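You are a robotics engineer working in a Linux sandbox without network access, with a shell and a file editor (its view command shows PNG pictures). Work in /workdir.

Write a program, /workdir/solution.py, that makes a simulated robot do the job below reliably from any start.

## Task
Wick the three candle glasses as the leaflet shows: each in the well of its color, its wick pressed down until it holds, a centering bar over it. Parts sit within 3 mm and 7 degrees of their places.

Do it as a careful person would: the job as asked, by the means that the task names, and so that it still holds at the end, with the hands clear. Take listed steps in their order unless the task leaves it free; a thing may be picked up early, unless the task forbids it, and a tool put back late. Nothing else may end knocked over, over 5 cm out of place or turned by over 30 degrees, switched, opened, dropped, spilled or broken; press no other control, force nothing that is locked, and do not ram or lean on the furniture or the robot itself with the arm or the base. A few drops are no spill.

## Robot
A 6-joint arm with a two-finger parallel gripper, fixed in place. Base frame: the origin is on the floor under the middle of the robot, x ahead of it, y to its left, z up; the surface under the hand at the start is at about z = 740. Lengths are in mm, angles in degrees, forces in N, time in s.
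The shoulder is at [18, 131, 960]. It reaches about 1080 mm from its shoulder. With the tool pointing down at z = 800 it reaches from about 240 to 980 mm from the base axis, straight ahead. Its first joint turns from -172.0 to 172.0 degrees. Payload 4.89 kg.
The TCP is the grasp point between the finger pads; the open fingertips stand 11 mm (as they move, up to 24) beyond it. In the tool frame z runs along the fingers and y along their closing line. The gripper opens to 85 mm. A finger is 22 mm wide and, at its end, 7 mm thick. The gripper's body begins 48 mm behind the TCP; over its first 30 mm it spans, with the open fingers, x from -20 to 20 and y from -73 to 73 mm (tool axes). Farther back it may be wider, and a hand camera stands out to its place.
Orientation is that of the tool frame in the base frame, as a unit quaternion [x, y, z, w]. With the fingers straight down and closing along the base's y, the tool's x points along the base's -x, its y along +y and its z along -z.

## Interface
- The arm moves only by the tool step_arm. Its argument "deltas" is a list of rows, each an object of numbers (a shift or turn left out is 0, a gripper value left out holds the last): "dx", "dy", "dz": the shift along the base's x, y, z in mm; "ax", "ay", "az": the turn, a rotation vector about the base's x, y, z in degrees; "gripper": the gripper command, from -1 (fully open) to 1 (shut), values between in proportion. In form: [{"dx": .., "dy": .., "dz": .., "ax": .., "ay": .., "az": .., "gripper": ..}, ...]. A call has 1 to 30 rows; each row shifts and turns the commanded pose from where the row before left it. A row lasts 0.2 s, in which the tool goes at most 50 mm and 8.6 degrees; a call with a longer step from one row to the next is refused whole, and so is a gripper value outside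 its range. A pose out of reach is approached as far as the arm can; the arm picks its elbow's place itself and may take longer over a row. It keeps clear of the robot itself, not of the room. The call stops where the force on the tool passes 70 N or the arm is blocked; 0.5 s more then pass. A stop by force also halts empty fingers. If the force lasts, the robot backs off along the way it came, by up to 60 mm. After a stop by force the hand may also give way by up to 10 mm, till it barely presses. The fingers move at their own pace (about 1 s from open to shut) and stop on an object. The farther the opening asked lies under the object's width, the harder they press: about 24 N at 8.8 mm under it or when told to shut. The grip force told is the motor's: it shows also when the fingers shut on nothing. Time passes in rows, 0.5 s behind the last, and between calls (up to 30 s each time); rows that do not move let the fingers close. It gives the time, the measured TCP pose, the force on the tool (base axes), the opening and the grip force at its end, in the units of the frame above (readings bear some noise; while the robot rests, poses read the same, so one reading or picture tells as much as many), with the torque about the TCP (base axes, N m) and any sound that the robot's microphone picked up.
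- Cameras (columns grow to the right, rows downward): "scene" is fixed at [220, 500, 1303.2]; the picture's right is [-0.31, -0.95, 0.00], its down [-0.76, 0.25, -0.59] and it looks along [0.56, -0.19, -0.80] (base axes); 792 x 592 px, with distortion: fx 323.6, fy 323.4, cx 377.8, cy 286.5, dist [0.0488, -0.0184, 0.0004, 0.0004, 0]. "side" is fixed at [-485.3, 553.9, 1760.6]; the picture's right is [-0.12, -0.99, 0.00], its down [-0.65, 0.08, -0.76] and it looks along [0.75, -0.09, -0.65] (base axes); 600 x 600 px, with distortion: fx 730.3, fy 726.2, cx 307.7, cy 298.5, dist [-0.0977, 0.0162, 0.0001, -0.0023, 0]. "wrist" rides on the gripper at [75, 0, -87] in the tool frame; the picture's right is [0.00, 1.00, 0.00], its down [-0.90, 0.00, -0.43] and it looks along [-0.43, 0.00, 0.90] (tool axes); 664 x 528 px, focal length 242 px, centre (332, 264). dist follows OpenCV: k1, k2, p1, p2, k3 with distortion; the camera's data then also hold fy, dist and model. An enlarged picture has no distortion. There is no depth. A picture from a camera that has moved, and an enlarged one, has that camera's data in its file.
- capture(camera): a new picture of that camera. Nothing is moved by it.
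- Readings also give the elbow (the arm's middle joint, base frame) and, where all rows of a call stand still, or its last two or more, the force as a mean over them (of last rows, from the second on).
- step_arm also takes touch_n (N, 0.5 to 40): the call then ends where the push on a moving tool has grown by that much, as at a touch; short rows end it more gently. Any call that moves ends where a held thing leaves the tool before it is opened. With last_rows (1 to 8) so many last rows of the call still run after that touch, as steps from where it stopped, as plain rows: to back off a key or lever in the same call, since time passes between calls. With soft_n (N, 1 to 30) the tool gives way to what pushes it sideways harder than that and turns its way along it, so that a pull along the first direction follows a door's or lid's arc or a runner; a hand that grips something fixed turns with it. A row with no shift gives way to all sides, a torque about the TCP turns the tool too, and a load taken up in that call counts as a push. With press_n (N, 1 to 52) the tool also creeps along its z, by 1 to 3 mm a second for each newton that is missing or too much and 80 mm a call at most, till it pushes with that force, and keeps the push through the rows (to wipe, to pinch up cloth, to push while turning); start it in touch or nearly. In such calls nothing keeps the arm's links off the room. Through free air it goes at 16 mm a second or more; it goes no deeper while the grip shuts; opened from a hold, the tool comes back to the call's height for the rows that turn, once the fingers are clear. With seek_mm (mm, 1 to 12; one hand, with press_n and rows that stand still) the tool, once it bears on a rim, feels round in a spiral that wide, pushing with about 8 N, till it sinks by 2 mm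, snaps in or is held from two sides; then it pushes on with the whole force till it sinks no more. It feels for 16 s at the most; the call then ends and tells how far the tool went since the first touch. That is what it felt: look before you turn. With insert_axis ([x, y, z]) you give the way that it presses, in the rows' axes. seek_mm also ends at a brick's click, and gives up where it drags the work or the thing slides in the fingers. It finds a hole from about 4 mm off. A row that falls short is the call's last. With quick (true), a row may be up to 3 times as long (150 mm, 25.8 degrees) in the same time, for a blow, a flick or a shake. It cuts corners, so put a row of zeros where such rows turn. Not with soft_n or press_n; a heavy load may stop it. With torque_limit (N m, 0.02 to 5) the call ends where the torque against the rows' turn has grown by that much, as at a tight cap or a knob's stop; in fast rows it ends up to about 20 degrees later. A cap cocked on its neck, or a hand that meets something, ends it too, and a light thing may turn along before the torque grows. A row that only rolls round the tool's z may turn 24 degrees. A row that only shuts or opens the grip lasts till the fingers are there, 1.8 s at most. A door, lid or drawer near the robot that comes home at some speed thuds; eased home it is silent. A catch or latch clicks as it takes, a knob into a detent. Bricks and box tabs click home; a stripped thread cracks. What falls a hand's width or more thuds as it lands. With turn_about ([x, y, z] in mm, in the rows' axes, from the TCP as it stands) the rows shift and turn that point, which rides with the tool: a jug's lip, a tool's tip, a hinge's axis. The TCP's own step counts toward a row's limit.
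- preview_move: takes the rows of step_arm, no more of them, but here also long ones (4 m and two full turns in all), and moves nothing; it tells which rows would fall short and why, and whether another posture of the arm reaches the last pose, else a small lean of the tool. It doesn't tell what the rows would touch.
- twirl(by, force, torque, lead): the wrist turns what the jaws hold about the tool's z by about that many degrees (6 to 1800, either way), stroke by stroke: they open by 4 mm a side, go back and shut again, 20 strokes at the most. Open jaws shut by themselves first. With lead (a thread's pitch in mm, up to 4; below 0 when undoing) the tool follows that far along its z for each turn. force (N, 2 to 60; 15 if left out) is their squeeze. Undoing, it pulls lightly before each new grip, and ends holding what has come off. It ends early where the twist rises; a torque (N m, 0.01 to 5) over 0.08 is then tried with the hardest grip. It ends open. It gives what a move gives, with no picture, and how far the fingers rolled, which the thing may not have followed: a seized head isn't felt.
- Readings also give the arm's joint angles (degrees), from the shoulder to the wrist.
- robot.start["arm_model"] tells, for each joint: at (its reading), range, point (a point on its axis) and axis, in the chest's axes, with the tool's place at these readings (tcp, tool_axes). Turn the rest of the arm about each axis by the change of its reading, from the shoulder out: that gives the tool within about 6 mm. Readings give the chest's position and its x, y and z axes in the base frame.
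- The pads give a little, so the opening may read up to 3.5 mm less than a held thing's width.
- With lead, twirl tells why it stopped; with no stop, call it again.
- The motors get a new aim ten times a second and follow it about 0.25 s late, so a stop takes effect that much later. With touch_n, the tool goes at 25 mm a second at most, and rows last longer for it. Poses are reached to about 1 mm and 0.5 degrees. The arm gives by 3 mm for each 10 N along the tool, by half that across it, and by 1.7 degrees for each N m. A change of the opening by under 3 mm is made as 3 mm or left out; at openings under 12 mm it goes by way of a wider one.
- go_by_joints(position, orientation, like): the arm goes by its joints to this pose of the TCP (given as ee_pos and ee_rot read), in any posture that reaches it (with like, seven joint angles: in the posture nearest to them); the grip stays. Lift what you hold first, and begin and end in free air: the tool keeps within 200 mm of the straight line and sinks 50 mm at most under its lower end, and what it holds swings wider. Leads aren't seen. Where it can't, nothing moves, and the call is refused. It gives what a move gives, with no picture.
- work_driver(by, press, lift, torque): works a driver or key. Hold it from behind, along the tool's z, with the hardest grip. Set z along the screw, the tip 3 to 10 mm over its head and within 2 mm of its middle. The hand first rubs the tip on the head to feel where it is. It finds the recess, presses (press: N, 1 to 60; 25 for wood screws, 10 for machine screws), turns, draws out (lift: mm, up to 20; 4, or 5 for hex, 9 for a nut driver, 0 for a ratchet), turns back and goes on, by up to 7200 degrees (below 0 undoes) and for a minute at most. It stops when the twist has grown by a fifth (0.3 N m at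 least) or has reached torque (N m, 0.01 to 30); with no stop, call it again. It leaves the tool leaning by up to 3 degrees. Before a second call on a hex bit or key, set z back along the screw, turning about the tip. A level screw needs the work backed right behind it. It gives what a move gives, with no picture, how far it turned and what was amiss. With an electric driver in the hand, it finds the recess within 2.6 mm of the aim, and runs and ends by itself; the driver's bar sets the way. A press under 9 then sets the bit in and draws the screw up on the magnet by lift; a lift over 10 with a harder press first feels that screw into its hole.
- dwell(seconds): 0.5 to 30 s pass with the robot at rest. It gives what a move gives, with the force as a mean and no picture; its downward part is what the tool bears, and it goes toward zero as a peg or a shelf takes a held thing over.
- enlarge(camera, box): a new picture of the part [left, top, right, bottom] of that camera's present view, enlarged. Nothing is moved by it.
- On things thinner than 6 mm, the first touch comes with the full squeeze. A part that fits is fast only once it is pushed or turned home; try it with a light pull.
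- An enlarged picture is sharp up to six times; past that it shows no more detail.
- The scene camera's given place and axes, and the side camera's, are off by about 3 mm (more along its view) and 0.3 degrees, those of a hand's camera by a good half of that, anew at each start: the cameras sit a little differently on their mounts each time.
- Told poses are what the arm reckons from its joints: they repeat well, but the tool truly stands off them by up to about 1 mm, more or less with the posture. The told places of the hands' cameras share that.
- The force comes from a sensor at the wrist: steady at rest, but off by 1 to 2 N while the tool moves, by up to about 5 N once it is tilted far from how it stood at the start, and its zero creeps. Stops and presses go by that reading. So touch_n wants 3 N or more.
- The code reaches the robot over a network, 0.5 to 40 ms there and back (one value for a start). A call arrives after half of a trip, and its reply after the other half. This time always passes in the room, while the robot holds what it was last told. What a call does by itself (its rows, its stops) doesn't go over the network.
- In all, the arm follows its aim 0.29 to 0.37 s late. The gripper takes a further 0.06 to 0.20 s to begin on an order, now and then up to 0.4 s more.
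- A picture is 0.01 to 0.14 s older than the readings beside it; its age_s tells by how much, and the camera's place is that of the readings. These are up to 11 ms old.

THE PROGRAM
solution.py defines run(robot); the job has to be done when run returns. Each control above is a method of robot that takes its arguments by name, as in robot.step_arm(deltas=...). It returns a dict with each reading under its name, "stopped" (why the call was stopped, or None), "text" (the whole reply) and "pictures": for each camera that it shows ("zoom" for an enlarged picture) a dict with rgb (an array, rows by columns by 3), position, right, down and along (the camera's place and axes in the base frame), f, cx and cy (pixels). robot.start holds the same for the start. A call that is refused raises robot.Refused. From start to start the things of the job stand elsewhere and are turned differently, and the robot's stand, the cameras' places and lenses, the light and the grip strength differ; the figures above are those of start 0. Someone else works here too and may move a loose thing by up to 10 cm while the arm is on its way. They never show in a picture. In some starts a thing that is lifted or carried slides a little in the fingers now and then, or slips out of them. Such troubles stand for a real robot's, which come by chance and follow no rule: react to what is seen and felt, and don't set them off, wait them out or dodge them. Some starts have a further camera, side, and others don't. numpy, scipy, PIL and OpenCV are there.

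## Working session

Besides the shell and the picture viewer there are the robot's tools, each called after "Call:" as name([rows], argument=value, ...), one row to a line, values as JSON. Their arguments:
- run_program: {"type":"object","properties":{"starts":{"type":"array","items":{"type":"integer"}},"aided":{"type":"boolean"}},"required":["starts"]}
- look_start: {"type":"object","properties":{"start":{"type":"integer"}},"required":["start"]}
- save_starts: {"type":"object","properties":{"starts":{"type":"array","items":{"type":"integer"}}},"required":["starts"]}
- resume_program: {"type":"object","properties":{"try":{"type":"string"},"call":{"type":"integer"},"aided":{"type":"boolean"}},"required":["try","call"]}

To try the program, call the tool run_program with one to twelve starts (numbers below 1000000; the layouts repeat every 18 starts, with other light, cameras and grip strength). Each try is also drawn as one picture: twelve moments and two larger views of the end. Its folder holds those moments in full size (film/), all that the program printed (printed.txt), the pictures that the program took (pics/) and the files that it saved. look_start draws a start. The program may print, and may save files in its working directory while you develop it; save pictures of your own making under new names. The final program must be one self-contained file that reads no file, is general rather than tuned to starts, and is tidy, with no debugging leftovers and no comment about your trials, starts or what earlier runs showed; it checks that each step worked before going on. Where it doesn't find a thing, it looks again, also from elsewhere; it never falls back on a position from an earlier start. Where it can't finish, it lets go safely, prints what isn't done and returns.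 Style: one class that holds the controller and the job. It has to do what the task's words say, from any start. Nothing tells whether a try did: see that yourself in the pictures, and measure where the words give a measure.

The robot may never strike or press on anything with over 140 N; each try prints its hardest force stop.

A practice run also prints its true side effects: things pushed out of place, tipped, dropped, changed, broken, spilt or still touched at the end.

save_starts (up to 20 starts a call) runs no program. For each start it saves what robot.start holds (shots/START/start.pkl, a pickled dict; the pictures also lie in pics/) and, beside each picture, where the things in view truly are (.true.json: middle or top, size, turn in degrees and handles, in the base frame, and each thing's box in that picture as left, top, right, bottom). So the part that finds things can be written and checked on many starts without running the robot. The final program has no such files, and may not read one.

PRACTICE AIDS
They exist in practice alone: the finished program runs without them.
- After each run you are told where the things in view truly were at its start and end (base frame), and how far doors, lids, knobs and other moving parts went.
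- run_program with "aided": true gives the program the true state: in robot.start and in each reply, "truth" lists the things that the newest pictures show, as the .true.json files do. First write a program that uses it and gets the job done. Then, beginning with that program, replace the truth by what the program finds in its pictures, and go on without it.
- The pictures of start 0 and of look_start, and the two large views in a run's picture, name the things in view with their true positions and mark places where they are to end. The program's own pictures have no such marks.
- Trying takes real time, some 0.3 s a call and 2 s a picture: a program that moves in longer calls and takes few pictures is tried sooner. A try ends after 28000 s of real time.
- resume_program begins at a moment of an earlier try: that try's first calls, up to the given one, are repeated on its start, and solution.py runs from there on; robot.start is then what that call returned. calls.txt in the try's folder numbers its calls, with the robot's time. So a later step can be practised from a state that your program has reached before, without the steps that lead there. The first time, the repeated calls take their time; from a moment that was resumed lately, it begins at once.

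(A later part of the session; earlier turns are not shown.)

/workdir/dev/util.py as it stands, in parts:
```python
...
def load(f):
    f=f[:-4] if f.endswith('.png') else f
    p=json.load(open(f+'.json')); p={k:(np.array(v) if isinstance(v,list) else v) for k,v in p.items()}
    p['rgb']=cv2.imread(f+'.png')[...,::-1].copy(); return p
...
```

```bash
cd /workdir && cat src/p3_see.py
```

```text
    # ------------------------------------------------------------------ pictures

    def make_view(self, picture):
        """A picture of the hand camera with its told pose and a mask that leaves out the hand."""
        axes = np.c_[picture["right"], picture["down"], picture["along"]]
        view = SimpleNamespace(
            rgb=picture["rgb"].astype(np.float32) + 4, colours=None,
            told=self.pose(picture["position"], Rotation.from_matrix(axes).as_matrix()),
            lens=np.array([[picture["f"], 0, picture["cx"] - 0.5],
                           [0, picture["f"], picture["cy"] - 0.5], [0, 0, 1]]))
        view.free = np.ones(view.rgb.shape[:2], np.float32)
        for low, high in (*self.finger_boxes(self.opening), ((-20, -73, -78), (20, 73, -53))):
            box = np.array(np.meshgrid(*zip(low, high))).reshape(3, -1).T
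            self.blank(view, view.free, self.apply(self.tool, box))
        return view

    def camera(self, view):
        return view.told @ self.mount

    def project(self, view, points):
        local = self.apply(np.linalg.inv(self.camera(view)), points)
        return (local @ view.lens.T)[..., :2] / np.maximum(local[..., 2:], 10)

    def blank(self, view, mask, points):
        """Zero the mask where the convex hull of the points shows."""
        pixels = np.clip(self.project(view, points), -2e4, 2e4).round().astype(np.int32)
        cv2.fillConvexPoly(mask, cv2.convexHull(pixels), 0)

    @staticmethod
    def sample(image, pixels):
        pixels = np.asarray(pixels, np.float32)
        grid = pixels.reshape(-1, pixels.shape[-2], 2)
        values = cv2.remap(image, grid[..., 0], grid[..., 1], cv2.INTER_LINEAR)
        return values.reshape(pixels.shape[:-1] + image.shape[2:])

    def capture(self):
        return self.make_view(self.robot.capture(camera="wrist")["pictures"]["wrist"])

    def zoom(self, points, margin=12):
        """An enlarged view of the points, and of margin mm around them."""
        here = SimpleNamespace(told=self.tool @ self.told_mount, lens=self.lens)
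        points = np.atleast_2d(points)
        pixels = self.project(here, points)
        extra = margin * self.lens[0, 0] / np.linalg.norm(points.mean(0) - here.told[:3, 3])
        low = np.clip(pixels.min(0) - extra, 0, self.picture_size - 60)
        high = np.clip(pixels.max(0) + extra, low + 60, self.picture_size)
        reply = self.robot.enlarge(camera="wrist", box=[int(edge) for edge in (*low, *high)])
        return self.make_view(reply["pictures"]["zoom"])

    def take_white(self, view):
        """The table's grey counts as neutral. It is the commonest of the light, greyish colours."""
        rgb = view.rgb[(view.free > 0) & (view.rgb.mean(2) > 85)]
        self.white = np.ones(3)
        for spread in (0.1, 0.06, 0.04, 0.03):
            tint = np.log(rgb / self.white).std(1)
            self.white = np.median(rgb[tint <= max(spread, np.percentile(tint, 10))], 0)
        self.overexposed = self.white.min() > 245

    def colours(self, view):
        """For each kind of surface, an image of how well each pixel matches it (0 to 1)."""
        if view.colours is not None:
            return view.colours

        def ramp(values, start, end):
            return np.clip((values - start) / (end - start), 0, 1).astype(np.float32)

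        def near(centre, width):
            return ramp(abs(self.wrap(hue - centre)) / width, 1.5, 1)

        balanced = cv2.GaussianBlur(view.rgb, (0, 0), 0.7) / self.white
        r, g, b = np.log(balanced).transpose(2, 0, 1)
        u, v = r - (g + b) / 2, 0.866 * (g - b)
        hue, strength, light = np.degrees(np.arctan2(v, u)), np.hypot(u, v), balanced.mean(2)
        grey = (strength < 0.06) & (view.free > 0) & (light > 0.45)
        if grey.mean() > 0.05:
            light /= np.median(light[grey])
        faded = ramp(view.rgb[..., 0], 240, 255) * ramp(strength, 0.9, 0.8)  # red is clipped
        view.colours = {
            "yellow": near(self.HUES["yellow"], 9) * ramp(strength, 0.3, 0.45),
            "green": near(self.HUES["green"], 36) * ramp(strength, 0.1, 0.17),
            "blue": near(self.HUES["blue"], 24) * ramp(strength, 0.12, 0.22),
            "bar": near(26 + 10 * faded, 10 + 6 * faded) * ramp(strength, 0.35, 0.5) * ramp(light, 0.55, 0.7),
            "stand": near(20, 20) * ramp(strength, 0.12, 0.22) * ramp(light, 0.75, 0.62),
            "tray": near(52, 16) * ramp(strength, 0.1, 0.16) * ramp(light, 0.9, 1.1),
            "leaflet": ramp(strength, 0.2, 0.14) * ramp(light, 1.05, 1.25),
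            "table": ramp(strength, 0.14, 0.09) * ramp(light, 0.4, 0.55) * ramp(light, 1.3, 1.15)}
        view.colours["yellow"] *= np.maximum(ramp(light, 1.05, 0.9), ramp(strength, 0.55, 0.7))
        for kind in ("tray", "leaflet"):  # these are the first to glare in a bright picture
            view.colours[kind] = np.maximum(view.colours[kind], ramp(view.rgb.min(2), 225, 250))
        if self.overexposed:  # with red and green both clipped, a bar shows pale yellow
            bleached = faded * near(50, 14) * ramp(strength, 0.15, 0.25)
            view.colours["bar"] = np.maximum(view.colours["bar"], bleached)
        return view.colours

    # ------------------------------------------------------------------ coarse search

    def template(self, kind, yaw, cell):
        """Top-view masks of a thing and of the band around it, and the heights they hold at."""
        if kind in self.HUES:
            size, heights = self.GLASS_RADIUS, (4, 33, 62)
        else:
            x0, x1, y0, y1, top = {"tray": self.TRAY, "stand": self.STAND, "bar": self.BAR}[kind]
            size, heights = np.hypot(x1, y1 - y0), (top - 2,)
        span = int((size + 30) / cell)
        north, east = np.mgrid[-span:span + 1, -span:span + 1] * cell
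        cos, sin = np.cos(np.radians(yaw)), np.sin(np.radians(yaw))
        x, y = cos * east + sin * north, cos * north - sin * east
        if kind in self.HUES:
            gap = np.hypot(x, y) - self.GLASS_RADIUS
        else:
            gap = np.maximum.reduce([x0 - x, x - x1, y0 - y, y - y1])
        inside, band = gap < -1, (gap > 4) & (gap < 18)
        if kind == "tray":
            x0, x1, y0, y1 = self.LABEL
            along = np.min([abs(x - middle) for middle in self.WELL_X], 0)
            marks = (along < x1) & (y > y0) & (y < y1) | (np.hypot(along, y) < self.WELL_RADIUS)
            inside, band = inside & ~marks, band | marks
        return [(mask / mask.sum()).astype(np.float32) for mask in (inside, band)], heights

    def top_view(self, view, image, height, origin, cell, cells):
        """An image of the view laid on a square grid at this height over the table."""
        plane = np.array([[cell, 0, origin[0]], [0, cell, origin[1]],
                          [0, 0, self.table + height], [0, 0, 1]])
        warp = view.lens @ np.linalg.inv(self.camera(view))[:3] @ plane
        flat = cv2.warpPerspective(image, warp, (cells, cells),
                                   flags=cv2.INTER_LINEAR | cv2.WARP_INVERSE_MAP)
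        flat[np.tensordot(warp[2, 1::-1], np.indices((cells, cells)), 1) < -warp[2, 2]] = 0
        return np.atleast_3d(flat).transpose(2, 0, 1)

    def outline_table(self, views):
        """The table is the hull of the largest patch that has its grey in all views."""
        cell, cells = 8.0, 170
        origin = self.tray.pose[:2, 3] - cell * cells / 2
        seen, grey = sum(
            self.top_view(view, np.dstack([view.free, view.free * self.colours(view)["table"]]),
                          0, origin, cell, cells) for view in views)
        mask = cv2.morphologyEx((grey > 0.7 * seen).astype(np.uint8), cv2.MORPH_OPEN, np.ones((5, 5)))
        patches, _ = cv2.findContours(mask, cv2.RETR_EXTERNAL, cv2.CHAIN_APPROX_SIMPLE)
        if patches:
            hull = cv2.convexHull(max(patches, key=cv2.contourArea))
            self.table_outline = (origin + cell * hull).astype(np.float32)

    def inside_table(self, point):
        """How far a point lies within the table's edge."""
        if self.table_outline is None:
            return np.inf
        return cv2.pointPolygonTest(self.table_outline, (float(point[0]), float(point[1])), True)

    def search(self, views, kind, centre, radius, most=2):
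        """Scores and poses near centre where a thing's colour and shape show on the table."""
        cell = 4.0 if kind == "tray" else 3.0
        (inside, _), heights = self.template(kind, 0, cell)
        border = len(inside) // 2
        cells = int(2 * radius / cell) + 2 * border
        origin = centre[:2, 3] - cell * cells / 2
        total = np.zeros((3, cells, cells), np.float32)
        for view in views:
            usable = view.free.copy()
            for thing in self.things:
                if thing.placed or thing.kind in {"tray", "leaflet", "stand"} - {kind}:
                    self.blank(view, usable, self.apply(thing.pose, self.corners(thing.kind)))
            colours = self.colours(view)
            layers = np.dstack([usable, usable * colours[kind], usable * colours["table"]])
            for height in heights:
                total += self.top_view(view, layers, height, origin, cell, cells) / len(heights)
        seen, match, table = total
        weight = np.minimum(seen, 1)
        match, table = (layer * weight / np.maximum(seen, 1e-3) for layer in (match, table))

        def blur(layer, mask):
            return cv2.filter2D(layer, -1, mask, borderType=cv2.BORDER_CONSTANT)

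        yaws = {"tray": range(0, 360, 5), "stand": range(0, 180, 6), "bar": range(0, 180, 9)}.get(kind, (0,))
        best, best_yaw = np.zeros((2, cells, cells), np.float32)
        for yaw in yaws:
            (inside, band), _ = self.template(kind, yaw, cell)
            around = np.maximum(blur(weight, band), 0.2)
            score = (blur(match, inside) / np.maximum(blur(weight, inside), 0.6)
                     - blur(match, band) / around)
            score *= np.clip(blur(table, band) / around / 0.3, 0, 1)
            best_yaw[score > best] = yaw
            best = np.maximum(best, score)
        found = []
        best[best < cv2.dilate(best, np.ones((5, 5)))] = 0
        best = np.pad(best[border:-border, border:-border], border)
        while len(found) < most and best.max() > 0.3:
            row, column = np.unravel_index(best.argmax(), best.shape)
            yaw, place = float(best_yaw[row, column]), origin + cell * np.array([column, row])
            if self.inside_table(place) > 0:
                found.append((best.max(), self.pose((*place, self.table), (0, 0, yaw))))
            axes = (int(75 / cell), int(18 / cell)) if kind == "bar" else (int(45 / cell),) * 2
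            cv2.ellipse(best, (int(column), int(row)), axes, yaw, 0, 360, 0, -1)
        return found

    def paper_layers(self, view):
        """An image of where paper shows, where print shows on it, and where the hand is not."""
        brush = np.ones((19, 19))
        paper = cv2.morphologyEx(self.colours(view)["leaflet"], cv2.MORPH_CLOSE, brush)
        self.blank(view, paper, self.apply(self.tray.pose, self.corners("tray")))
        dark = cv2.morphologyEx(np.log(view.rgb.min(2)), cv2.MORPH_BLACKHAT, brush) > 0.2
        layers = np.dstack([paper, paper * dark, view.free]) * view.free[..., None]
        return cv2.GaussianBlur(layers, (0, 0), 2)

    def leaflet_scores(self, views, places, spacing):
        """How well the leaflet's face shows at places (x, y, yaw), sampled every spacing mm.

        It is paper with none around it, and its print lies at the same spots in all views.
        """
        columns, rows = 2 * self.LEAFLET_HALF // spacing, self.LEAFLET_HEIGHT // spacing
        across, up = (np.mgrid[-1:columns + 1, -1:rows + 1].reshape(2, -1) + 0.5) / [[columns], [rows]]
        within = (across > 0) & (across < 1) & (up > 0) & (up < 1)
        face = np.c_[2 * across - 1, up, up] * (self.LEAFLET_HALF, self.LEAFLET_BACK, self.LEAFLET_HEIGHT)
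        beside = (rows + 2) * round(30 / spacing)
        images, scores = [self.paper_layers(view) for view in views], []
        for some in np.array_split(places, len(places) * len(face) // 100000 + 1):
            axes = Rotation.from_euler("z", some[:, 2:], degrees=True).as_matrix()
            points = face @ axes.transpose(0, 2, 1) + np.insert(some[:, None, :2], 2, self.table, 2)
            paper, ink, seen = np.moveaxis([self.sample(image, self.project(view, points))
                                            for view, image in zip(views, images)], 3, 0)
            inner, outer = (paper.sum(0) @ part / np.maximum(seen.sum(0) @ part, part.sum())
                            for part in (within, ~within))
            steps = (ink - np.roll(ink, beside, 2)) * seen * within * np.roll(seen * within, beside, 2)
            own = (steps ** 2).sum(0).mean(1)
            agreed = ((steps.sum(0) ** 2).mean(1) - own) / (own + 0.03) / (len(views) - 1)
            scores.append(inner - outer + 2 * agreed)
        return np.concatenate(scores)

    def search_leaflet(self, views):
        """The best score and pose of a leaflet that stands on the table and faces the robot."""
        random = np.random.default_rng(0)
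        places = random.uniform(-1, 1, (60000, 3)) * (600, 600, 50) + (*self.tray.pose[:2, 3], 0)
        places = places[[self.inside_table(place) > -60 for place in places]]
        places[:, 2] += self.heading((places[:, :2] - self.base).T) - 90
        for spacing, spread in ((28, 20), (20, 10), (12, 5), (8, 2)):
            best = places[np.argsort(self.leaflet_scores(views, places, spacing))[-50:]]
            places = np.repeat(best, 20, 0) + random.normal(0, (spread, spread, spread / 4), (1000, 3))
        scores = self.leaflet_scores(views, places, 8)
        x, y, yaw = places[scores.argmax()]
        return scores.max(), self.pose((x, y, self.table), (0, 0, yaw))

    def thin_lines(self, view, distance):
        """An image of where lines as thin as a wick at this distance show, light or dark."""
        size = int(1.1 * self.WICK_WIDTH * view.lens[0, 0] / distance) * 2 + 3
        disc = cv2.getStructuringElement(cv2.MORPH_ELLIPSE, (size, size))
        light = np.log(cv2.GaussianBlur(view.rgb.mean(2), (0, 0), 0.8))
        bright, dark = (cv2.morphologyEx(light, shape, disc)
                        for shape in (cv2.MORPH_TOPHAT, cv2.MORPH_BLACKHAT))
        on_tray = cv2.dilate(self.colours(view)["tray"], disc)
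        return np.clip((np.maximum(bright, dark * on_tray) - 0.03) / 0.1, 0, 1)

    def votes(self, views, thing, origin, cell, shape):
        """For each cell of a grid in space, how well all views show a part of this kind there."""
        middle = origin + cell * np.array(shape) / 2
        left, right, front, _, top = self.TRAY
        printed = [self.apply(self.tray.pose, self.rectangle(left, right, front - 4, self.LABEL[3], top))]
        printed += [self.apply(sheet.pose, self.corners("leaflet")) for sheet in self.all_of("leaflet")]
< truncated lines 257-271 >
...stype(int)
        taken = np.zeros(shape, bool)
        taken[tuple(cells[((cells >= 0) & (cells < shape)).all(1)].T)] = True
        return votes * ~ndimage.maximum_filter(taken, 5)

    def search_space(self, views, thing, centre, radius):
        """Poses of the lines in space (x along them) that look most like the part."""
        cell = 2.0
        origin = np.array([*(centre[:2] - radius), self.table])
        shape = (int(2 * radius / cell),) * 2 + (int(140 / cell),)
        length, blur, most = {"bar": (2 * self.BAR[1], 2.5, 2), "wick": (self.WICK_LENGTH - 6, 0.6, 6)
                              }.get(thing.kind, (self.GLASS_HEIGHT / 2, 8, 1))
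        count = int(length / cell)
        votes = self.votes(views, thing, origin, cell, shape)
        votes = ndimage.gaussian_filter(votes, blur, mode="constant")
        pairs = np.random.default_rng(0).choice(np.argsort(votes, axis=None)[-3000:], (2, 30000))
        first, second = np.stack(np.unravel_index(pairs, shape), axis=-1)
        apart = np.linalg.norm(second - first, axis=1)
        good = (apart > 8) & (apart < count)
        ways = (second - first)[good] / apart[good, None]
        lines = first[good, None] + np.arange(-count, count + 1)[:, None] * ways[:, None]
        along = ndimage.map_coordinates(votes, lines.transpose(2, 0, 1), order=1)
        scores = ndimage.uniform_filter1d(along, count, mode="constant")
        middles = origin + cell * lines[np.arange(len(lines)), scores.argmax(1)]
        scores, found = scores.max(1), []
        while len(found) < most and scores.max(initial=0) > 0.1:
            middle, way = middles[scores.argmax()], ways[scores.argmax()]
            level = np.cross(way, (1e-3, 1e-4, 1))
            level /= np.linalg.norm(level)
            found.append(self.pose(middle, np.c_[way, level, np.cross(way, level)]))
            scores[np.linalg.norm(middles - middle, axis=1) < 30] = 0
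        return found

    def find_in_space(self, views, thing, last, radius):
        """The pose of a part near its last one, and the share of its outline that lies on edges."""
        kind, middle = thing.kind, self.pose(self.middle(thing.kind))
        if kind == "bar":
            turns, shifts = [(spin, 0, 0) for spin in range(0, 360, 45)], [0]
            spreads, reaches = (3, 3, 3, 10, 4, 4), (6, 4, 2.5, 1.5, 1, 0.8)
        elif kind == "wick":
            turns, shifts = [(0, 90, 0), (0, -90, 0)], np.arange(-36, 37, 1.5)
            spreads, reaches = (1, 1, 2, 1.5, 1.5, 0.1), (1.5, 1, 0.8)
        else:
            turns = np.vstack([self.circle(tilt, 0, corners=count)
                               for tilt, count in ((0, 1), (45, 6), (90, 8), (135, 6), (180, 1))])
            shifts, spreads, reaches = [0], (5, 5, 5, 10, 10, 0.1), (8, 5, 3, 2, 1.5, 1)

        def vary(start, values):
            return start @ middle @ self.pose(values[:3], values[3:]) @ np.linalg.inv(middle)

        def scores(maps, poses):
            return np.mean([self.edge_scores(view, edges, kind, poses[len(poses) // 2], poses)
                            for view, edges in zip(views, maps)], 0)

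        coarse, fine = ([self.edge_maps(view, spread) for view in views] for spread in (1.5, 0.1))
        nearby = np.array([self.pose(shift) @ last
                           for shift in np.mgrid[-24:25:2, -24:25:2, 0:25:3].reshape(3, -1).T])
        guesses = [last, nearby[scores(coarse, nearby).argmax()]]
        for line, turn in product(self.search_space(views, thing, (last @ middle)[:3, 3], radius), turns):
            poses = np.array([line @ self.pose((x, 0, 0), turn) for x in shifts]) @ np.linalg.inv(middle)
            guesses.append(poses[scores(coarse, poses).argmax()])
        fits = [self.fit(views, kind, guess, vary, spreads, reaches, True) for guess in guesses]
        return max(fits, key=lambda fit: scores(fine, fit[0][None])[0] + fit[1] / 4)

    # ------------------------------------------------------------------ fitting outlines

    def contrast(self, view, kind, fine=False):
        """An image in which the thing is brighter than its surroundings; if fine, all colours."""
        rgb = cv2.GaussianBlur(view.rgb, (0, 0), 0.8) / self.white
        r, g, b = np.log(rgb).transpose(2, 0, 1)
        if fine:
            return np.dstack([(r + g + b) / 6, r - g, 0.7 * (g - b)])
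        if kind in ("tray", "leaflet"):
            return rgb.mean(2)
        if kind in ("bar", "stand"):
            return 1.5 * (r - (b if self.overexposed else g))
        darkest = np.minimum.reduce([r, g, b])
        return 0.5 * np.maximum.reduce([r, g, b]) - darkest

    def outlines(self, view, kind, pose, fine=False):
        """Closed lines on the thing, in its own frame, with its bright side always on one hand.

        If fine, lines inside its silhouette are added.
        """
        def silhouette(corners):
            pixels = self.project(view, self.apply(pose, corners)).astype(np.float32)
            return corners[cv2.convexHull(pixels, clockwise=True, returnPoints=False).ravel()]

        if kind == "tray":
            top = self.TRAY[4]
            label = self.rectangle(*self.LABEL, top + 0.3)
            return ([self.rectangle(*self.TRAY)]
                    + [self.circle(self.WELL_RADIUS, top, x)[::-1] for x in self.WELL_X]
                    + [label[::-1] + (x, 0, 0) for x in self.WELL_X])
        if kind == "stand":
            sockets = [self.circle(self.SOCKET_RADIUS, self.STAND[4], x) for x in self.SOCKET_X]
            return [self.rectangle(*self.STAND)] + (sockets if fine else [])
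        if kind == "wick":
            stem = [self.circle(self.WICK_WIDTH / 2, z, corners=16) for z in (8, self.WICK_LENGTH)]
            return [self.circle(self.TAB_RADIUS, 1), silhouette(np.vstack(stem))]
        if fine and kind == "bar":
            eye = self.apply(np.linalg.inv(pose), self.camera(view)[:3, 3])
            return [line for outward, line in self.bar_faces() if (eye - line[0]) @ outward > 0]
        lines = [silhouette(self.corners(kind))]
        if fine:
            lines += [self.circle(self.GLASS_RADIUS - self.GLASS_WALL, self.GLASS_HEIGHT - 0.7)]
        return lines

    def outline_points(self, view, kind, pose, fine):
        """Points along the outlines, their pixels, and the outward normals in the picture."""
        lines = self.outlines(view, kind, pose, fine)
        starts, ends = (np.vstack([np.roll(line, shift, 0) for line in lines]) for shift in (0, -1))
        counts = np.maximum(np.linalg.norm(ends - starts, axis=1) // 2.5, 1).astype(int)
        share = np.concatenate([(np.arange(n) + 0.5) / n for n in counts])[:, None]
        sides = np.repeat(ends - starts, counts, 0)
        points = np.repeat(starts, counts, 0) + share * sides
        pixels = self.project(view, self.apply(pose, points))
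        along = self.project(view, self.apply(pose, points + 0.01 * sides)) - pixels
        along /= np.linalg.norm(along, axis=1, keepdims=True) + 1e-9
        return points, pixels, along[:, ::-1] * (-1, 1)

    def edges(self, view, image, kind, pose, reach):
        """Points of the outlines, the picture's edges within reach mm of them, and their normals.

        Also gives how many points could be looked at.
        """
        fine = image.ndim == 3
        points, pixels, outward = self.outline_points(view, kind, pose, fine)
        along = outward[:, ::-1] * (1, -1)
        depth = self.apply(np.linalg.inv(self.camera(view)) @ pose, points)[:, 2]
        scale = view.lens[0, 0] / np.median(depth)
        width = np.ceil(max(reach * scale, 1.5)) + 1.5
        offsets = np.arange(-width, width + 0.1, 0.5)
        rays = pixels[:, None] + offsets[:, None] * outward[:, None]
        profile = np.mean([self.sample(image, rays + k * along[:, None]) for k in (-1.5, 0, 1.5)], 0)
        drop, offsets = profile[:, :-4] - profile[:, 4:], offsets[2:-2]
        if fine:
            drop = np.linalg.norm(drop, axis=2)
        peak = (drop * np.exp(-0.5 * (offsets / width) ** 2)).argmax(1)
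        peak = np.clip(peak, 1, len(offsets) - 2)
        a, b, c = (drop[np.arange(len(points)), peak + k] for k in (-1, 0, 1))
        shift = offsets[peak] + np.clip(0.25 * (a - c) / np.minimum(a - 2 * b + c, -1e-6), -1, 1)
        visible = (self.sample(view.free, rays).min(1) > 0.99) & (depth > 20)
        good = visible & (b > 0.035)
        found = pixels + shift[:, None] * outward
        return points[good], found[good], outward[good] / max(scale, 1.5), visible.sum()

    def fit(self, views, kind, pose, vary, spreads, reaches, fine=False):
        """Lay a thing's outlines on the edges in the views.

        vary(pose, values) gives the pose changed by the free values, which are expected to lie
        within spreads. Returns the pose and the share of its visible outline that lies on edges.
        """
        images = [self.contrast(view, kind, fine) for view in views]
        values, spreads = np.zeros(len(spreads)), np.asarray(spreads, float)
        for reach in reaches:
            now = vary(pose, values)
            edges = [self.edges(view, image, kind, now, reach) for view, image in zip(views, images)]
            if sum(len(edge[0]) for edge in edges) < 12:
                return pose, 0.0

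            def misses(trial):
                moved = vary(pose, trial)
                parts = [((self.project(view, self.apply(moved, points)) - found) * normals).sum(1)
                         for view, (points, found, normals, _) in zip(views, edges)]
                return np.concatenate(parts + [0.15 * trial / spreads])

            result = least_squares(misses, values, bounds=(-3 * spreads, 3 * spreads),
                                   loss="cauchy", f_scale=0.2 * reach, max_nfev=12)
            values = result.x
        on_edge = (abs(result.fun[:-len(spreads)]) < 0.5).sum()
        return vary(pose, values), on_edge / max(sum(edge[3] for edge in edges), 40)

    def fit_on_table(self, views, kind, pose, reaches, fine=False):
        def slide(start, values):
            return self.pose((*values[:2], 0)) @ self.turned(start, (0, 0, values[2]))
        return self.fit(views, kind, pose, slide, (10, 10, 10), reaches, fine)

    def edge_maps(self, view, spread=0.1):
        """For eight directions, how clearly an edge across that direction shows near each pixel."""
        image = cv2.GaussianBlur(self.contrast(view, None, True), (0, 0), 1)
        down, right = np.gradient(image, axis=(0, 1))
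        slopes = np.array([np.linalg.norm(np.cos(angle) * right + np.sin(angle) * down, axis=2)
                           for angle in np.arange(8) * np.pi / 8], np.float32)
        slopes = np.maximum(slopes - np.roll(slopes, 4, 0), 0)
        window = (15 + int(6 * spread),) * 2
        return np.array([cv2.GaussianBlur(clear, (0, 0), spread) - cv2.blur(clear, window)
                         for clear in slopes / (slopes + 0.025)]) * (1 + spread / 3)

    def edge_scores(self, view, maps, kind, pose, others):
        """How well the thing's outlines, as they show at pose, lie on edges at the other poses."""
        points, _, normals = self.outline_points(view, kind, pose, True)
        turn = np.round(np.arctan2(normals[:, 1], normals[:, 0]) * 8 / np.pi).astype(int) % 8
        rows, columns = view.free.shape
        scores = []
        for poses in np.array_split(others, len(others) // 500 + 1):
            moved = points @ poses[:, :3, :3].transpose(0, 2, 1) + poses[:, None, :3, 3]
            column, row = self.project(view, moved).round().astype(int).transpose(2, 0, 1)
            inside = (row >= 0) & (row < rows) & (column >= 0) & (column < columns)
            row, column = row * inside, column * inside
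            scores.append((maps[turn, row, column] * view.free[row, column] * inside).mean(1))
        return 1.25 * np.concatenate(scores)

    def tip_scores(self, view, poses):
        """How clearly a held wick's tip shows at the poses: dark against the slit between the pads."""
        light = np.log(cv2.GaussianBlur(view.rgb.mean(2), (0, 0), 1.5))
        heights = self.WICK_LENGTH + np.array([[-2], [2]])
        pixels = self.project(view, poses[:, None, :3, 3] + heights * poses[:, None, :3, 2])
        column, row = np.clip(pixels, 0, np.array(light.shape[::-1]) - 1).astype(int).T
        return np.clip(light[row[1], column[1]] - light[row[0], column[0]], 0, 0.5) / 3

    def find_hold(self, thing, pushed):
        """How the held thing sits in the hand. It can slide between the pads, and swing if pushed."""
        start = self.tool @ thing.hold
        points = self.apply(start, self.corners(thing.kind))
        view = self.zoom(np.vstack([points, points - (0, 0, 30)]))
        pose, share = self.fit_in_hand(view, thing.kind, start, pushed)
        if share < 0.45 and (pushed or self.distance(pose, start) > 3):
            raise RuntimeError("it does not show in the hand")
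        return np.linalg.inv(self.tool) @ pose

    def fit_in_hand(self, view, kind, start, pushed):
        """The held thing's pose, searched round start, and the share of its outline on edges."""
        if kind == "wick":
            spreads, shifts = (0.4, 0.5, 0.3, 0.1), np.mgrid[-2:3:2, -1:2, -45:31:1.25]
        else:
            spreads, shifts = (2, 0.5, 2, 2 if pushed else 0.4), np.mgrid[-6:7:1.5, -1:2, -36:5:1.5]
            view.free[:] = 1  # the part covers the fingers more than they cover it
        side = self.tool[:3, 1]
        ahead = np.cross(side, (0, 0, 1))
        pads = self.pose(self.apply(self.tool, (0, 0, 10)))

        def slide(pose, values):
            shift = self.pose(values[0] * ahead + values[1] * side + (0, 0, values[2]))
            return shift @ self.turned(pads, values[3] * side) @ np.linalg.inv(pads) @ pose

        def scores(maps, pose, others):
            swings = np.linalg.norm(others[:, :3, 2] - start[:3, 2], axis=1)
            doubt = np.minimum((0.15 if pushed else 2) * swings, 0.2)
            tip = self.tip_scores(view, others) if kind == "wick" else 0
            return self.edge_scores(view, maps, kind, pose, others) + tip - doubt

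        swung = np.array([slide(start, (0, 0, 0, angle)) for angle in range(-24, 25)])
        trials = np.repeat(swung[:, None], shifts[0].size, 1)
        trials[..., :3, 3] += shifts.reshape(3, -1).T @ (ahead, side, (0, 0, 1))
        trials = trials.reshape(-1, 4, 4)
        coarse = scores(self.edge_maps(view, 3), start, trials)
        guesses = [start]
        for _ in range(8):
            guesses.append(trials[coarse.argmax()])
            coarse[np.linalg.norm((trials - guesses[-1]) * (30, 30, 30, 1), axis=(1, 2)) < 2.5] = -1
        fits = [self.fit([view], kind, guess, slide, spreads, (1.5, 1, 0.7), True) for guess in guesses]
        maps = self.edge_maps(view)
        fine = [scores(maps, pose, pose[None])[0] + share / 4 for pose, share in fits]
        fine[0] += 0.06
        return fits[int(np.argmax(fine))]
```

```bash
cd /workdir && ls dev; cat dev/debug.py; ls runs | tail -60; ls runs/039_start2018/pics | wc -l; ls runs/039_start2018/pics | head -60
```

```text
debug.py
e1.py
e2.py
e3.py
e4.py
e5.py
ends.py
inject.py
lib.py
offline.py
showex.py
showfit.py
showhand.py
t_col.py
t_dim.py
t_expo.py
t_find.py
t_g1.py
t_g2.py
t_g3.py
t_hand.py
t_hold.py
t_leaf.py
t_leaf2.py
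t_map.py
t_mem.py
t_p2.py
t_plan.py
t_reach.py
t_rim.py
t_share.py
t_slid.py
t_space.py
t_space2.py
t_stand.py
t_tip.py
t_tray.py
t_v.py
t_wick.py
util.py


import pickle, traceback, time
np.set_printoptions(precision=1, suppress=True, linewidth=200)
class Tap:
    def __init__(s, r): s.r = r; s.start = r.start; s.Refused = r.Refused; s.n = 0; s.truth = r.start.get('truth'); s.t = 0; s.gf = 0
    def __getattr__(s, name):
        def f(**kw):
            out = getattr(s.r, name)(**kw); s.n += 1
            s.t = out.get('time_s', s.t); s.gf = out.get('grip_force', s.gf)
            if out.get('pictures') and 'truth' in out: s.truth = out['truth']; s.watch()
            odd = [l[:70] for l in out['text'].split('\n') if l.split(':')[0] not in ('time_s','ee_pos','ee_rot','ft_force','torque','gripper_width','grip_force','joint angles','elbow','chest position','chest axes','mean force') and not l.startswith('joints allow')] if name not in ('capture','enlarge') else []
            if odd: print('  .' if 'as was asked' in out['text'] and len(odd) == 1 else '  !', s.n, odd, out.get('ee_pos'), out.get('gripper_width'), out.get('ft_force'))
            return out
        return f
    def watch(s):
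        last = s.__dict__.setdefault('last', list(s.start.get('truth') or []))
        for t in s.truth:
            same = [o for o in last if o['name'] == t['name']]
            if not any(np.linalg.norm(np.subtract(t['centre'], o['centre'])) < 1.8 and abs(t['tilt'] - o['tilt']) < 2 for o in same):
                loc = CandleWicker.apply(np.linalg.inv(s.j.tool), t['centre'])
                if same and not (s.j.held and np.linalg.norm(loc) < 80): print('    T', s.n, t['name'].replace('candle ', ''), t['centre'], 'tilt', t['tilt'], 'yaw', t['yaw'])
                last.append(t)
class Dbg(CandleWicker):
    def __init__(s, r):
        s.log = []; r.j = s; s.events = []; super().__init__(r)
    def near(s, kind, pose):
        T = [t for t in (s.robot.truth or []) if kind in t['name'] and not (kind == 'wick' and t['name'] != 'candle wick')]
        if not T: return ''
        h = {'bar': 7, 'wick': 55.5, 'stand': 9}.get(kind, 33); c = s.apply(pose, (0, 0, h))
        t = min(T, key=lambda t: np.linalg.norm(c - t['centre']))
        return 'est-true %s tilt %s yaw %s' % (c - t['centre'], t['tilt'], t['yaw'])
    def rec(s, views, kind, pose, out, q, dof):
        s.log.append(dict(n=s.robot.n, kind=kind, start=pose, out=out, q=q, tool=s.tool, opening=s.opening, mount=s.mount, table=s.table, white=s.white, truth=s.robot.truth, nv=len(views), dof=dof))
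    def fit(s, views, kind, pose, vary, spreads, *a, **k):
        out, q = super().fit(views, kind, pose, vary, spreads, *a, **k)
        if not s.held:
            s.rec(views, kind, pose, out, q, len(spreads))
            if views[0].lens[0, 0] > 250 and a[0][-1] < 2 and len(spreads) != 6:
                print('  f', s.robot.n, kind, len(spreads), 'q %.2f' % q, out[:3, 3], 'moved', out[:3, 3] - pose[:3, 3], s.near(kind, out))
        return out, q
    def fit_in_hand(s, view, kind, start, pushed):
        out, q = super().fit_in_hand(view, kind, start, pushed); s.rec([view], kind, start, out, q, -1)
        d = out[:3, 3] - start[:3, 3]; a = np.linalg.norm(s.turn_between(start, out))
        print('  SLID' if np.linalg.norm(d) > 3 or a > 2.5 else '  h', s.robot.n, kind, 't %.0f q %.2f' % (s.robot.t, q), 'at', out[:3, 3].round(), 'moved', d, '%.1f deg' % a, s.near(kind, out), 'w', s.opening, 'gf', s.robot.gf)
        return out, q
    def find_in_space(s, views, thing, last, radius):
        P, q = super().find_in_space(views, thing, last, radius)
        print('R', s.robot.n, thing.kind, 'r', radius, 'q %.2f' % q, 'mid', s.apply(P, s.middle(thing.kind)), 'tilt %.0f' % s.tilt(P), s.near(thing.kind, P)); return P, q
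    def search_leaflet(s, views):
        sc, P = super().search_leaflet(views); print('leaflet', len(views), 'score %.2f' % sc, P[:2, 3], '%.1f' % s.heading(P[:, 0])); return sc, P
    def calibrate(s):
        out = super().calibrate(); print('mount', s.mount[:3, 3], 'table %.2f' % s.table); return out
    def find_layout(s):
        super().find_layout(); print('map', [(t.kind, t.pose[:2, 3].round().astype(int).tolist()) for t in s.things if t.kind != 'wick'])
    def plan_grasp(s, thing, *a, **k):
        g = super().plan_grasp(thing, *a, **k)
        if g: print('G', s.robot.n, 't', s.robot.t, thing.kind, thing.pose[:3, 3], 'lean %.0f roll %.0f open %.0f' % (np.degrees(np.arccos(min(1, -g.tool[2, 2]))), s.posture(g.tool).roll, g.opening))
        return g
    def feel_down(s, push):
        z = s.tool[:3, 3].copy(); super().feel_down(push); print('  p', s.robot.n, 'felt', s.tool[:3, 3] - z)
    def press_down(s, goal, *a, **k):
        n = s.robot.n; out = super().press_down(goal, *a, **k); print('  p', s.robot.n, 'off', s.tool[:3, 3] - goal[:3, 3], 'F', s.force - s.idle_force, 'calls', s.robot.n - n, s.sounds); return out
def run(robot):
    import contextlib, io
    buf = io.StringIO(); t0 = time.process_time()
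    with contextlib.redirect_stdout(buf):
        j = Dbg(Tap(robot))
        try: j.run()
        except Exception: print(traceback.format_exc()[-900:])
    pickle.dump(j.log, open('log.pkl', 'wb')); open('log.txt', 'w').write(buf.getvalue())
    print('cpu %.0f' % (time.process_time() - t0), buf.getvalue().strip().split('\n')[-1][:150])
031_start109
031_start204
031_start243
031_start262
031_start345
031_start350
031_start364
032_start350
033_start109
033_start400
033_start401
033_start402
033_start403
033_start404
033_start405
033_start406
033_start407
033_start408
033_start409
033_start410
034_start1008
034_start1009
034_start1010
034_start1011
034_start1012
034_start1013
034_start1014
034_start1015
034_start1016
035_start1011
035_start1013
035_start1015
035_start106
035_start109
035_start407
035_start408
035_start410
036_start410
037_start109
037_start410
038_start2023
038_start2025
038_start2026
038_start2027
038_start2028
038_start2029
038_start2030
038_start2031
038_start2032
038_start2033
039_start2016
039_start2017
039_start2018
039_start2019
039_start2020
039_start2021
039_start2022
039_start2024
039_start2041
039_start2047
260
000_scene.json
000_scene.png
000_side.json
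000_side.png
000_wrist.json
000_wrist.png
004_wrist.json
004_wrist.png
007_wrist.json
007_wrist.png
009_wrist.json
009_wrist.png
011_wrist.json
011_wrist.png
015_zoom.json
015_zoom.png
018_zoom.json
018_zoom.png
019_wrist.json
019_wrist.png
021_zoom.json
021_zoom.png
024_zoom.json
024_zoom.png
025_wrist.json
025_wrist.png
028_zoom.json
028_zoom.png
032_wrist.json
032_wrist.png
035_wrist.json
035_wrist.png
037_wrist.json
037_wrist.png
040_wrist.json
040_wrist.png
043_wrist.json
043_wrist.png
046_zoom.json
046_zoom.png
055_zoom.json
055_zoom.png
058_zoom.json
058_zoom.png
060_zoom.json
060_zoom.png
063_zoom.json
063_zoom.png
065_zoom.json
065_zoom.png
067_zoom.json
067_zoom.png
078_zoom.json
078_zoom.png
080_wrist.json
080_wrist.png
083_zoom.json
083_zoom.png
093_zoom.json
093_zoom.png
```

```bash
cd /workdir && cat dev/offline.py dev/t_reach.py dev/t_plan.py dev/lib.py | head -220; ls runs | awk -F'start' '{print $2%18, $0}' | sort -n | awk '$1==2'; ls shots | awk '{print $1%18, $1}' | sort -n | awk '$1==2||$1==8'
```

```text
import sys; sys.path.insert(0,'/workdir/dev'); sys.path.insert(0,'/workdir')
import glob,pickle,time,json
import numpy as np,cv2
np.set_printoptions(precision=2,suppress=True,linewidth=160)
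def build():
    src=''.join(open(f).read() for f in sorted(glob.glob('/workdir/src/p*.py')))
    ns={'OPT':{**dict(a=0,b=.8,floor=0,nomask=1,post=3,win=15,step=1,share=.25),**eval('dict(%s)'%__import__('os').environ.get('OPT',''))}}; exec(compile(src,'sol','exec'),ns); return ns['CandleWicker'],ns
CW,ns=build()
from types import SimpleNamespace as NS
MOUNT=CW.pose((75,0,-87),np.array([[0,1,0],[-0.9028,0,-0.43],[-0.43,0,0.9028]]).T)
def bare(white=None):
    j=CW.__new__(CW); j.mount=np.eye(4); j.table=740.; j.things=[]; j.opening=85.; j.scores=[]; j.white=white; j.overexposed=white is not None and min(white)>245; return j
def view_of(j,p,opening=85):
    j.opening=opening
    j.tool=CW.pose(p['position'],np.c_[p['right'],p['down'],p['along']])@np.linalg.inv(MOUNT); return j.make_view(p)
def draw(j,v,things,scale=1):
    im=np.clip(v.rgb-4,0,255).astype(np.uint8)[...,::-1].copy(); im[v.free==0]=im[v.free==0]//2+np.array([60,0,60],np.uint8)
    im=cv2.resize(im,None,fx=scale,fy=scale,interpolation=cv2.INTER_CUBIC)
    for k,P in things:
        for l in j.outlines(v,k,P):
            cv2.polylines(im,[(((j.project(v,j.apply(P,l))+.5)*scale-.5)*16).round().astype(np.int32)],True,(0,0,255),1,cv2.LINE_AA,4)
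    return im
import sys; sys.path.insert(0,'/workdir/dev')
from offline import *
st=pickle.load(open('/workdir/shots/8/start.pkl','rb'))
class R: start=st
j=CW(R)
L=[e for e in pickle.load(open('/workdir/runs/013_start8/log.pkl','rb')) if e['kind']=='leaflet']
e=max(L,key=lambda e:e['q']); print(e['out'][:3,3],j.heading(e['out'][:,0]),e['q'])
j.add('leaflet',e['out'])
b=j.add('bar',j.pose((954,350,740),(0,0,-157)))
ob=j.obstacles(b)
print('bar in leaflet frame',j.apply(np.linalg.inv(e['out']),b.pose[:3,3]))
for lean in range(10,50,5):
    row=[]
    for off in (0,12,24,32):
        t=j.tool_pose((0,0,0),23,lean); h=5.5+4*abs(t[2,0]); t[:3,3]=j.apply(b.pose,(off,0,h))-j.finger_reach(18)*t[:3,2]
        ok=[m for m in (20,15,10,7,4,1.5,0,-5,-10,-20) if j.headroom(t,25,ob,m)<=0]
        row.append(ok[0] if ok else None)
    print(lean,row)
import sys; sys.path.insert(0,'/workdir/dev')
from offline import *
def world(n):
    st=pickle.load(open(f'/workdir/shots/{n}/start.pkl','rb'))
    class R: start=st
    return CW(R)
if __name__=='__main__':
  j=world(12)
  for op,nm,h in ((85,'end',7),(85,'end',9),(13,'wick',5),(74,'glass',27)):
    w={'end':80,'wick':3,'glass':54}[nm]; tip=j.finger_reach(w); row=[]
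    for lean in range(-65,50,5):
        t=j.tool_pose((600,300,740+h),30,lean)
        if nm=='end': t[:3,3]-=(tip-1.5)*t[:3,2]
        corner=j.apply(t,j.rectangle(-11.5,11.5,0,0,tip))[:,2].min(); t[2,3]+=max(742-corner,0)
        row.append('%d:%.0f'%(lean,j.headroom(t,op,np.zeros((0,3)),1)))
    print(nm,h,' '.join(row))
import numpy as np, cv2, pickle
from scipy.spatial.transform import Rotation as Rot
np.set_printoptions(precision=2,suppress=True,linewidth=160)
def down(yaw,lean=0.0):
    "yaw: direction in which the camera looks (tool -x); lean: fingers tip toward that direction"
    R0=np.array([[-1,0,0],[0,1,0],[0,0,-1.]])
    return Rot.from_euler('z',yaw,degrees=True).as_matrix()@Rot.from_euler('y',-lean,degrees=True).as_matrix()@R0
class X:
    def __init__(s,robot):
        s.r=robot; s.upd(robot.start)
    def upd(s,r):
        s.last=r; s.p=np.array(r['ee_pos'],float); s.R=Rot.from_quat(r['ee_rot']).as_matrix(); s.F=np.array(r['ft_force']); return r
    def move(s,p,R=None,grip=None,step=45,tail=0,show=True,**kw):
        p=np.array(p,float); R=s.R if R is None else R
        d=p-s.p; w=Rot.from_matrix(R@s.R.T).as_rotvec(degrees=True)
        n=int(max(1,np.ceil(np.linalg.norm(d)/step),np.ceil(np.linalg.norm(w)/8)))
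        row=dict(zip(('dx','dy','dz','ax','ay','az'),map(float,np.r_[d,w]/n)))
        if grip is not None: row['gripper']=grip
        rows=[row]*n+[{'dx':0.}]*tail
        while rows:
            r=s.upd(s.r.step_arm(deltas=rows[:30],**kw)); rows=rows[30:]
            if r['stopped']: break
        if show: s.show('move',p,R)
        return r
    def show(s,tag,p=None,R=None):
        r=s.last
        print(tag,'t',r['time_s'],s.p,'err',None if p is None else s.p-p,None if R is None else Rot.from_matrix(s.R@R.T).as_rotvec(degrees=True),'F',s.F,'T',r['torque'],'w',r['gripper_width'],r['grip_force'],(r['stopped'] or '')[:50],[l[:150] for l in r['text'].split('\n') if l.split(':')[0] not in ('time_s','ee_pos','ee_rot','ft_force','torque','gripper_width','grip_force','joint angles','elbow','chest position','chest axes') and not l.startswith(('joints allow','stopped in','the force as a mean'))] or '')
    def grip(s,w):
        r=s.upd(s.r.step_arm(deltas=[{'gripper':float(np.clip(1-2*w/85,-1,1))}])); s.show('grip'); return r
    def cap(s,c='wrist'):
        r=s.r.capture(camera=c); s.pic=r['pictures'][c]; return s.pic
    def proj(s,pic,P):
        d=np.array(P)-pic['position']; z=d@pic['along']
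        return np.array([pic['cx']+pic['f']*(d@pic['right'])/z,pic['cy']+pic['f']*(d@pic['down'])/z]),z
    def zoom(s,P,rad,c='wrist',pic=None):
        pic=pic or s.cap(c); (u,v),z=s.proj(pic,P); h=pic['f']*rad/z
        H,W=pic['rgb'].shape[:2]
        return s.r.enlarge(camera=c,box=[int(max(0,u-h)),int(max(0,v-h)),int(min(W,u+h)),int(min(H,v+h))])['pictures']['zoom']

    def truth(s,key,near):
        r=s.r.capture(camera='wrist')
        for t in r['truth']:
            if key in t['name'] and np.linalg.norm(np.array(t['centre'][:2])-near[:2])<60: print('    TRUTH',t['name'],t['centre'],t['yaw'],t['tilt'],t['foot_top_z'])
        return r['pictures']['wrist']
    def rel(s,tag,rows,**kw):
        r=s.upd(s.r.step_arm(deltas=rows,**kw)); s.show(tag); return r
2 007_start2
2 009_start2
2 012_start2
2 013_start2
2 014_start2
2 015_start2
2 019_start2
2 020_start2
2 021_start110
2 034_start1010
2 039_start2018
2 2
2 200
2 218
2 236
2 254
2 272
2 308
2 326
2 344
2 362
2 380
2 398
8 206
8 224
8 242
8 260
8 314
8 332
8 350
8 368
8 386
8 8
```

Call:
save_starts(starts=[2018,2024])

```text
shots/2018: start.pkl, pics/000_scene.true.json, pics/000_wrist.true.json, pics/000_side.true.json
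shots/2024: start.pkl, pics/000_scene.true.json, pics/000_wrist.true.json, pics/000_side.true.json
```

```bash
cd /workdir && cat dev/t_leaf2.py | head -60; cat dev/util.py | head -60; python3 - <<'E'
import json
for n in (2018,2024):
    for c in ('scene','side'):
        for t in json.load(open(f'/workdir/shots/{n}/pics/000_{c}.true.json')) if True else []:
            if isinstance(t,dict) and ('leaflet' in t.get('name','') or 'bar' in t.get('name','')): print(n,c,{k:t[k] for k in t if k!='box'})
E
cat runs/039_start2018/pics/007_wrist.json
```

```text
import sys,os; sys.path.insert(0,'/workdir/dev')
from t_leaf import *
TR={}
for d in glob.glob('/workdir/runs/0*'):
    try: L=pickle.load(open(d+'/log.pkl','rb'))
    except Exception: continue
    if not isinstance(L,list): continue
    tr=[(x['centre'],x['yaw']) for e in L if isinstance(e,dict) and e.get('truth') for x in e['truth'] if 'leaflet' in x['name']]
    if tr: TR[int(d.split('start')[1])%18]=tr[0]
def truth(s):
    c,yaw=TR[s%18]; y=np.radians(yaw); return np.array(c[:2])-96.5*np.array([-np.sin(y),np.cos(y)]),yaw
def cached(d):
    f='/tmp/leaf_'+os.path.basename(d)+'.pkl'
    if not os.path.exists(f):
        j,V,k=setup(d)
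        for v in V: v.colours=None
        pickle.dump((j.white,j.tray.pose,j.table_outline,V),open(f,'wb'))
    w,t,o,V=pickle.load(open(f,'rb')); j=bare(w); j.tray=j.add('tray',t); j.table_outline=o; j.base=np.array([0.,0.])
    return j,V
if __name__=='__main__':
  ims=[]
  for run in sys.argv[1:]:
    for d in sorted(glob.glob('/workdir/runs/'+run+'*')):
        try: j,V=cached(d)
        except Exception as e: print(d[-13:],'skip',repr(e)[:50]); continue
        t0=time.process_time(); sc,P=j.search_leaflet(V); t0=time.process_time()-t0
        foot,yaw=truth(int(d.split('start')[1])); T=j.pose((*foot,740),(0,0,yaw))
        rng=np.random.default_rng(1); far=rng.uniform(-1,1,(40000,3))*(600,600,180)+(*j.tray.pose[:2,3],0)
        far[:,2]=far[:,2]*50/180+j.heading(far[:,:2].T)-90
        far=far[[j.inside_table(p)>-60 and abs(j.apply(np.linalg.inv(T),(*p[:2],0))[1])>80 for p in far]]
        print(os.path.basename(d),'L',int(d.split('start')[1])%18,'score %.2f'%sc,'err',(np.linalg.inv(T)@P)[:2,3].round(),'%.1f'%j.wrap(j.heading(P[:,0])-yaw),'true %.2f'%j.leaflet_scores(V,np.array([[*foot,yaw]]),8)[0],*[' | fit %.2f %s %.1f'%(q,(np.linalg.inv(T)@Q)[:2,3].round(),j.wrap(j.heading(Q[:,0])-yaw)) for Q,q in (j.fit_on_table(V,'leaflet',P,r) for r in ((30,16,10,6,3),(16,10,6,3)))],flush=True)
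        ims.append(draw(j,V[1],[('leaflet',P)]))
  mont(ims,'/workdir/m.png',min(len(ims),5),400)
import numpy as np, cv2, json
np.set_printoptions(precision=2,suppress=True,linewidth=160)
def load(f):
    f=f[:-4] if f.endswith('.png') else f
    p=json.load(open(f+'.json')); p={k:(np.array(v) if isinstance(v,list) else v) for k,v in p.items()}
    p['rgb']=cv2.imread(f+'.png')[...,::-1].copy(); return p
def proj(p,P):
    d=np.asarray(P,float)-p['position']; z=d@p['along']; x=d@p['right']/z; y=d@p['down']/z
    if 'dist' in p:
        k1,k2,p1,p2,k3=p['dist']; r=x*x+y*y; g=1+k1*r+k2*r*r+k3*r**3
        x,y=x*g+2*p1*x*y+p2*(r+2*x*x),y*g+p1*(r+2*y*y)+2*p2*x*y
    return np.stack([p['cx']+p['f']*x,p['cy']+p.get('fy',p['f'])*y],-1)
def ray(p,uv):
    uv=np.asarray(uv,float)
    return ((uv[...,0:1]-p['cx'])*p['right']+(uv[...,1:2]-p['cy'])*p['down'])/p['f']+p['along']
def hit(p,uv,z):
    d=ray(p,uv); return p['position']+d*((z-p['position'][2])/d[...,2:3])
def rect(p,c,yaw,z,w,h,res):
    a=np.radians(yaw); ex=np.array([np.cos(a),np.sin(a),0]); ey=np.array([np.sin(a),-np.cos(a),0])
    U,V=np.meshgrid(np.arange(-w/2,w/2,res),np.arange(-h/2,h/2,res))
    P=np.array([c[0],c[1],z])+U[...,None]*ex+V[...,None]*ey
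    uv=(proj(p,P)-0.5).astype(np.float32)
    return cv2.remap(p['rgb'],uv[...,0],uv[...,1],cv2.INTER_LINEAR)
def save(f,rgb): cv2.imwrite(f,rgb[...,::-1])
{"position": [485.2, 140.6, 1249.1], "right": [-0.3173, 0.9483, -0.0036], "down": [0.7521, 0.2539, 0.6082], "along": [0.5778, 0.1902, -0.7937], "f": 242.2, "cx": 332.0, "cy": 264.0, "age_s": 0.023}
```

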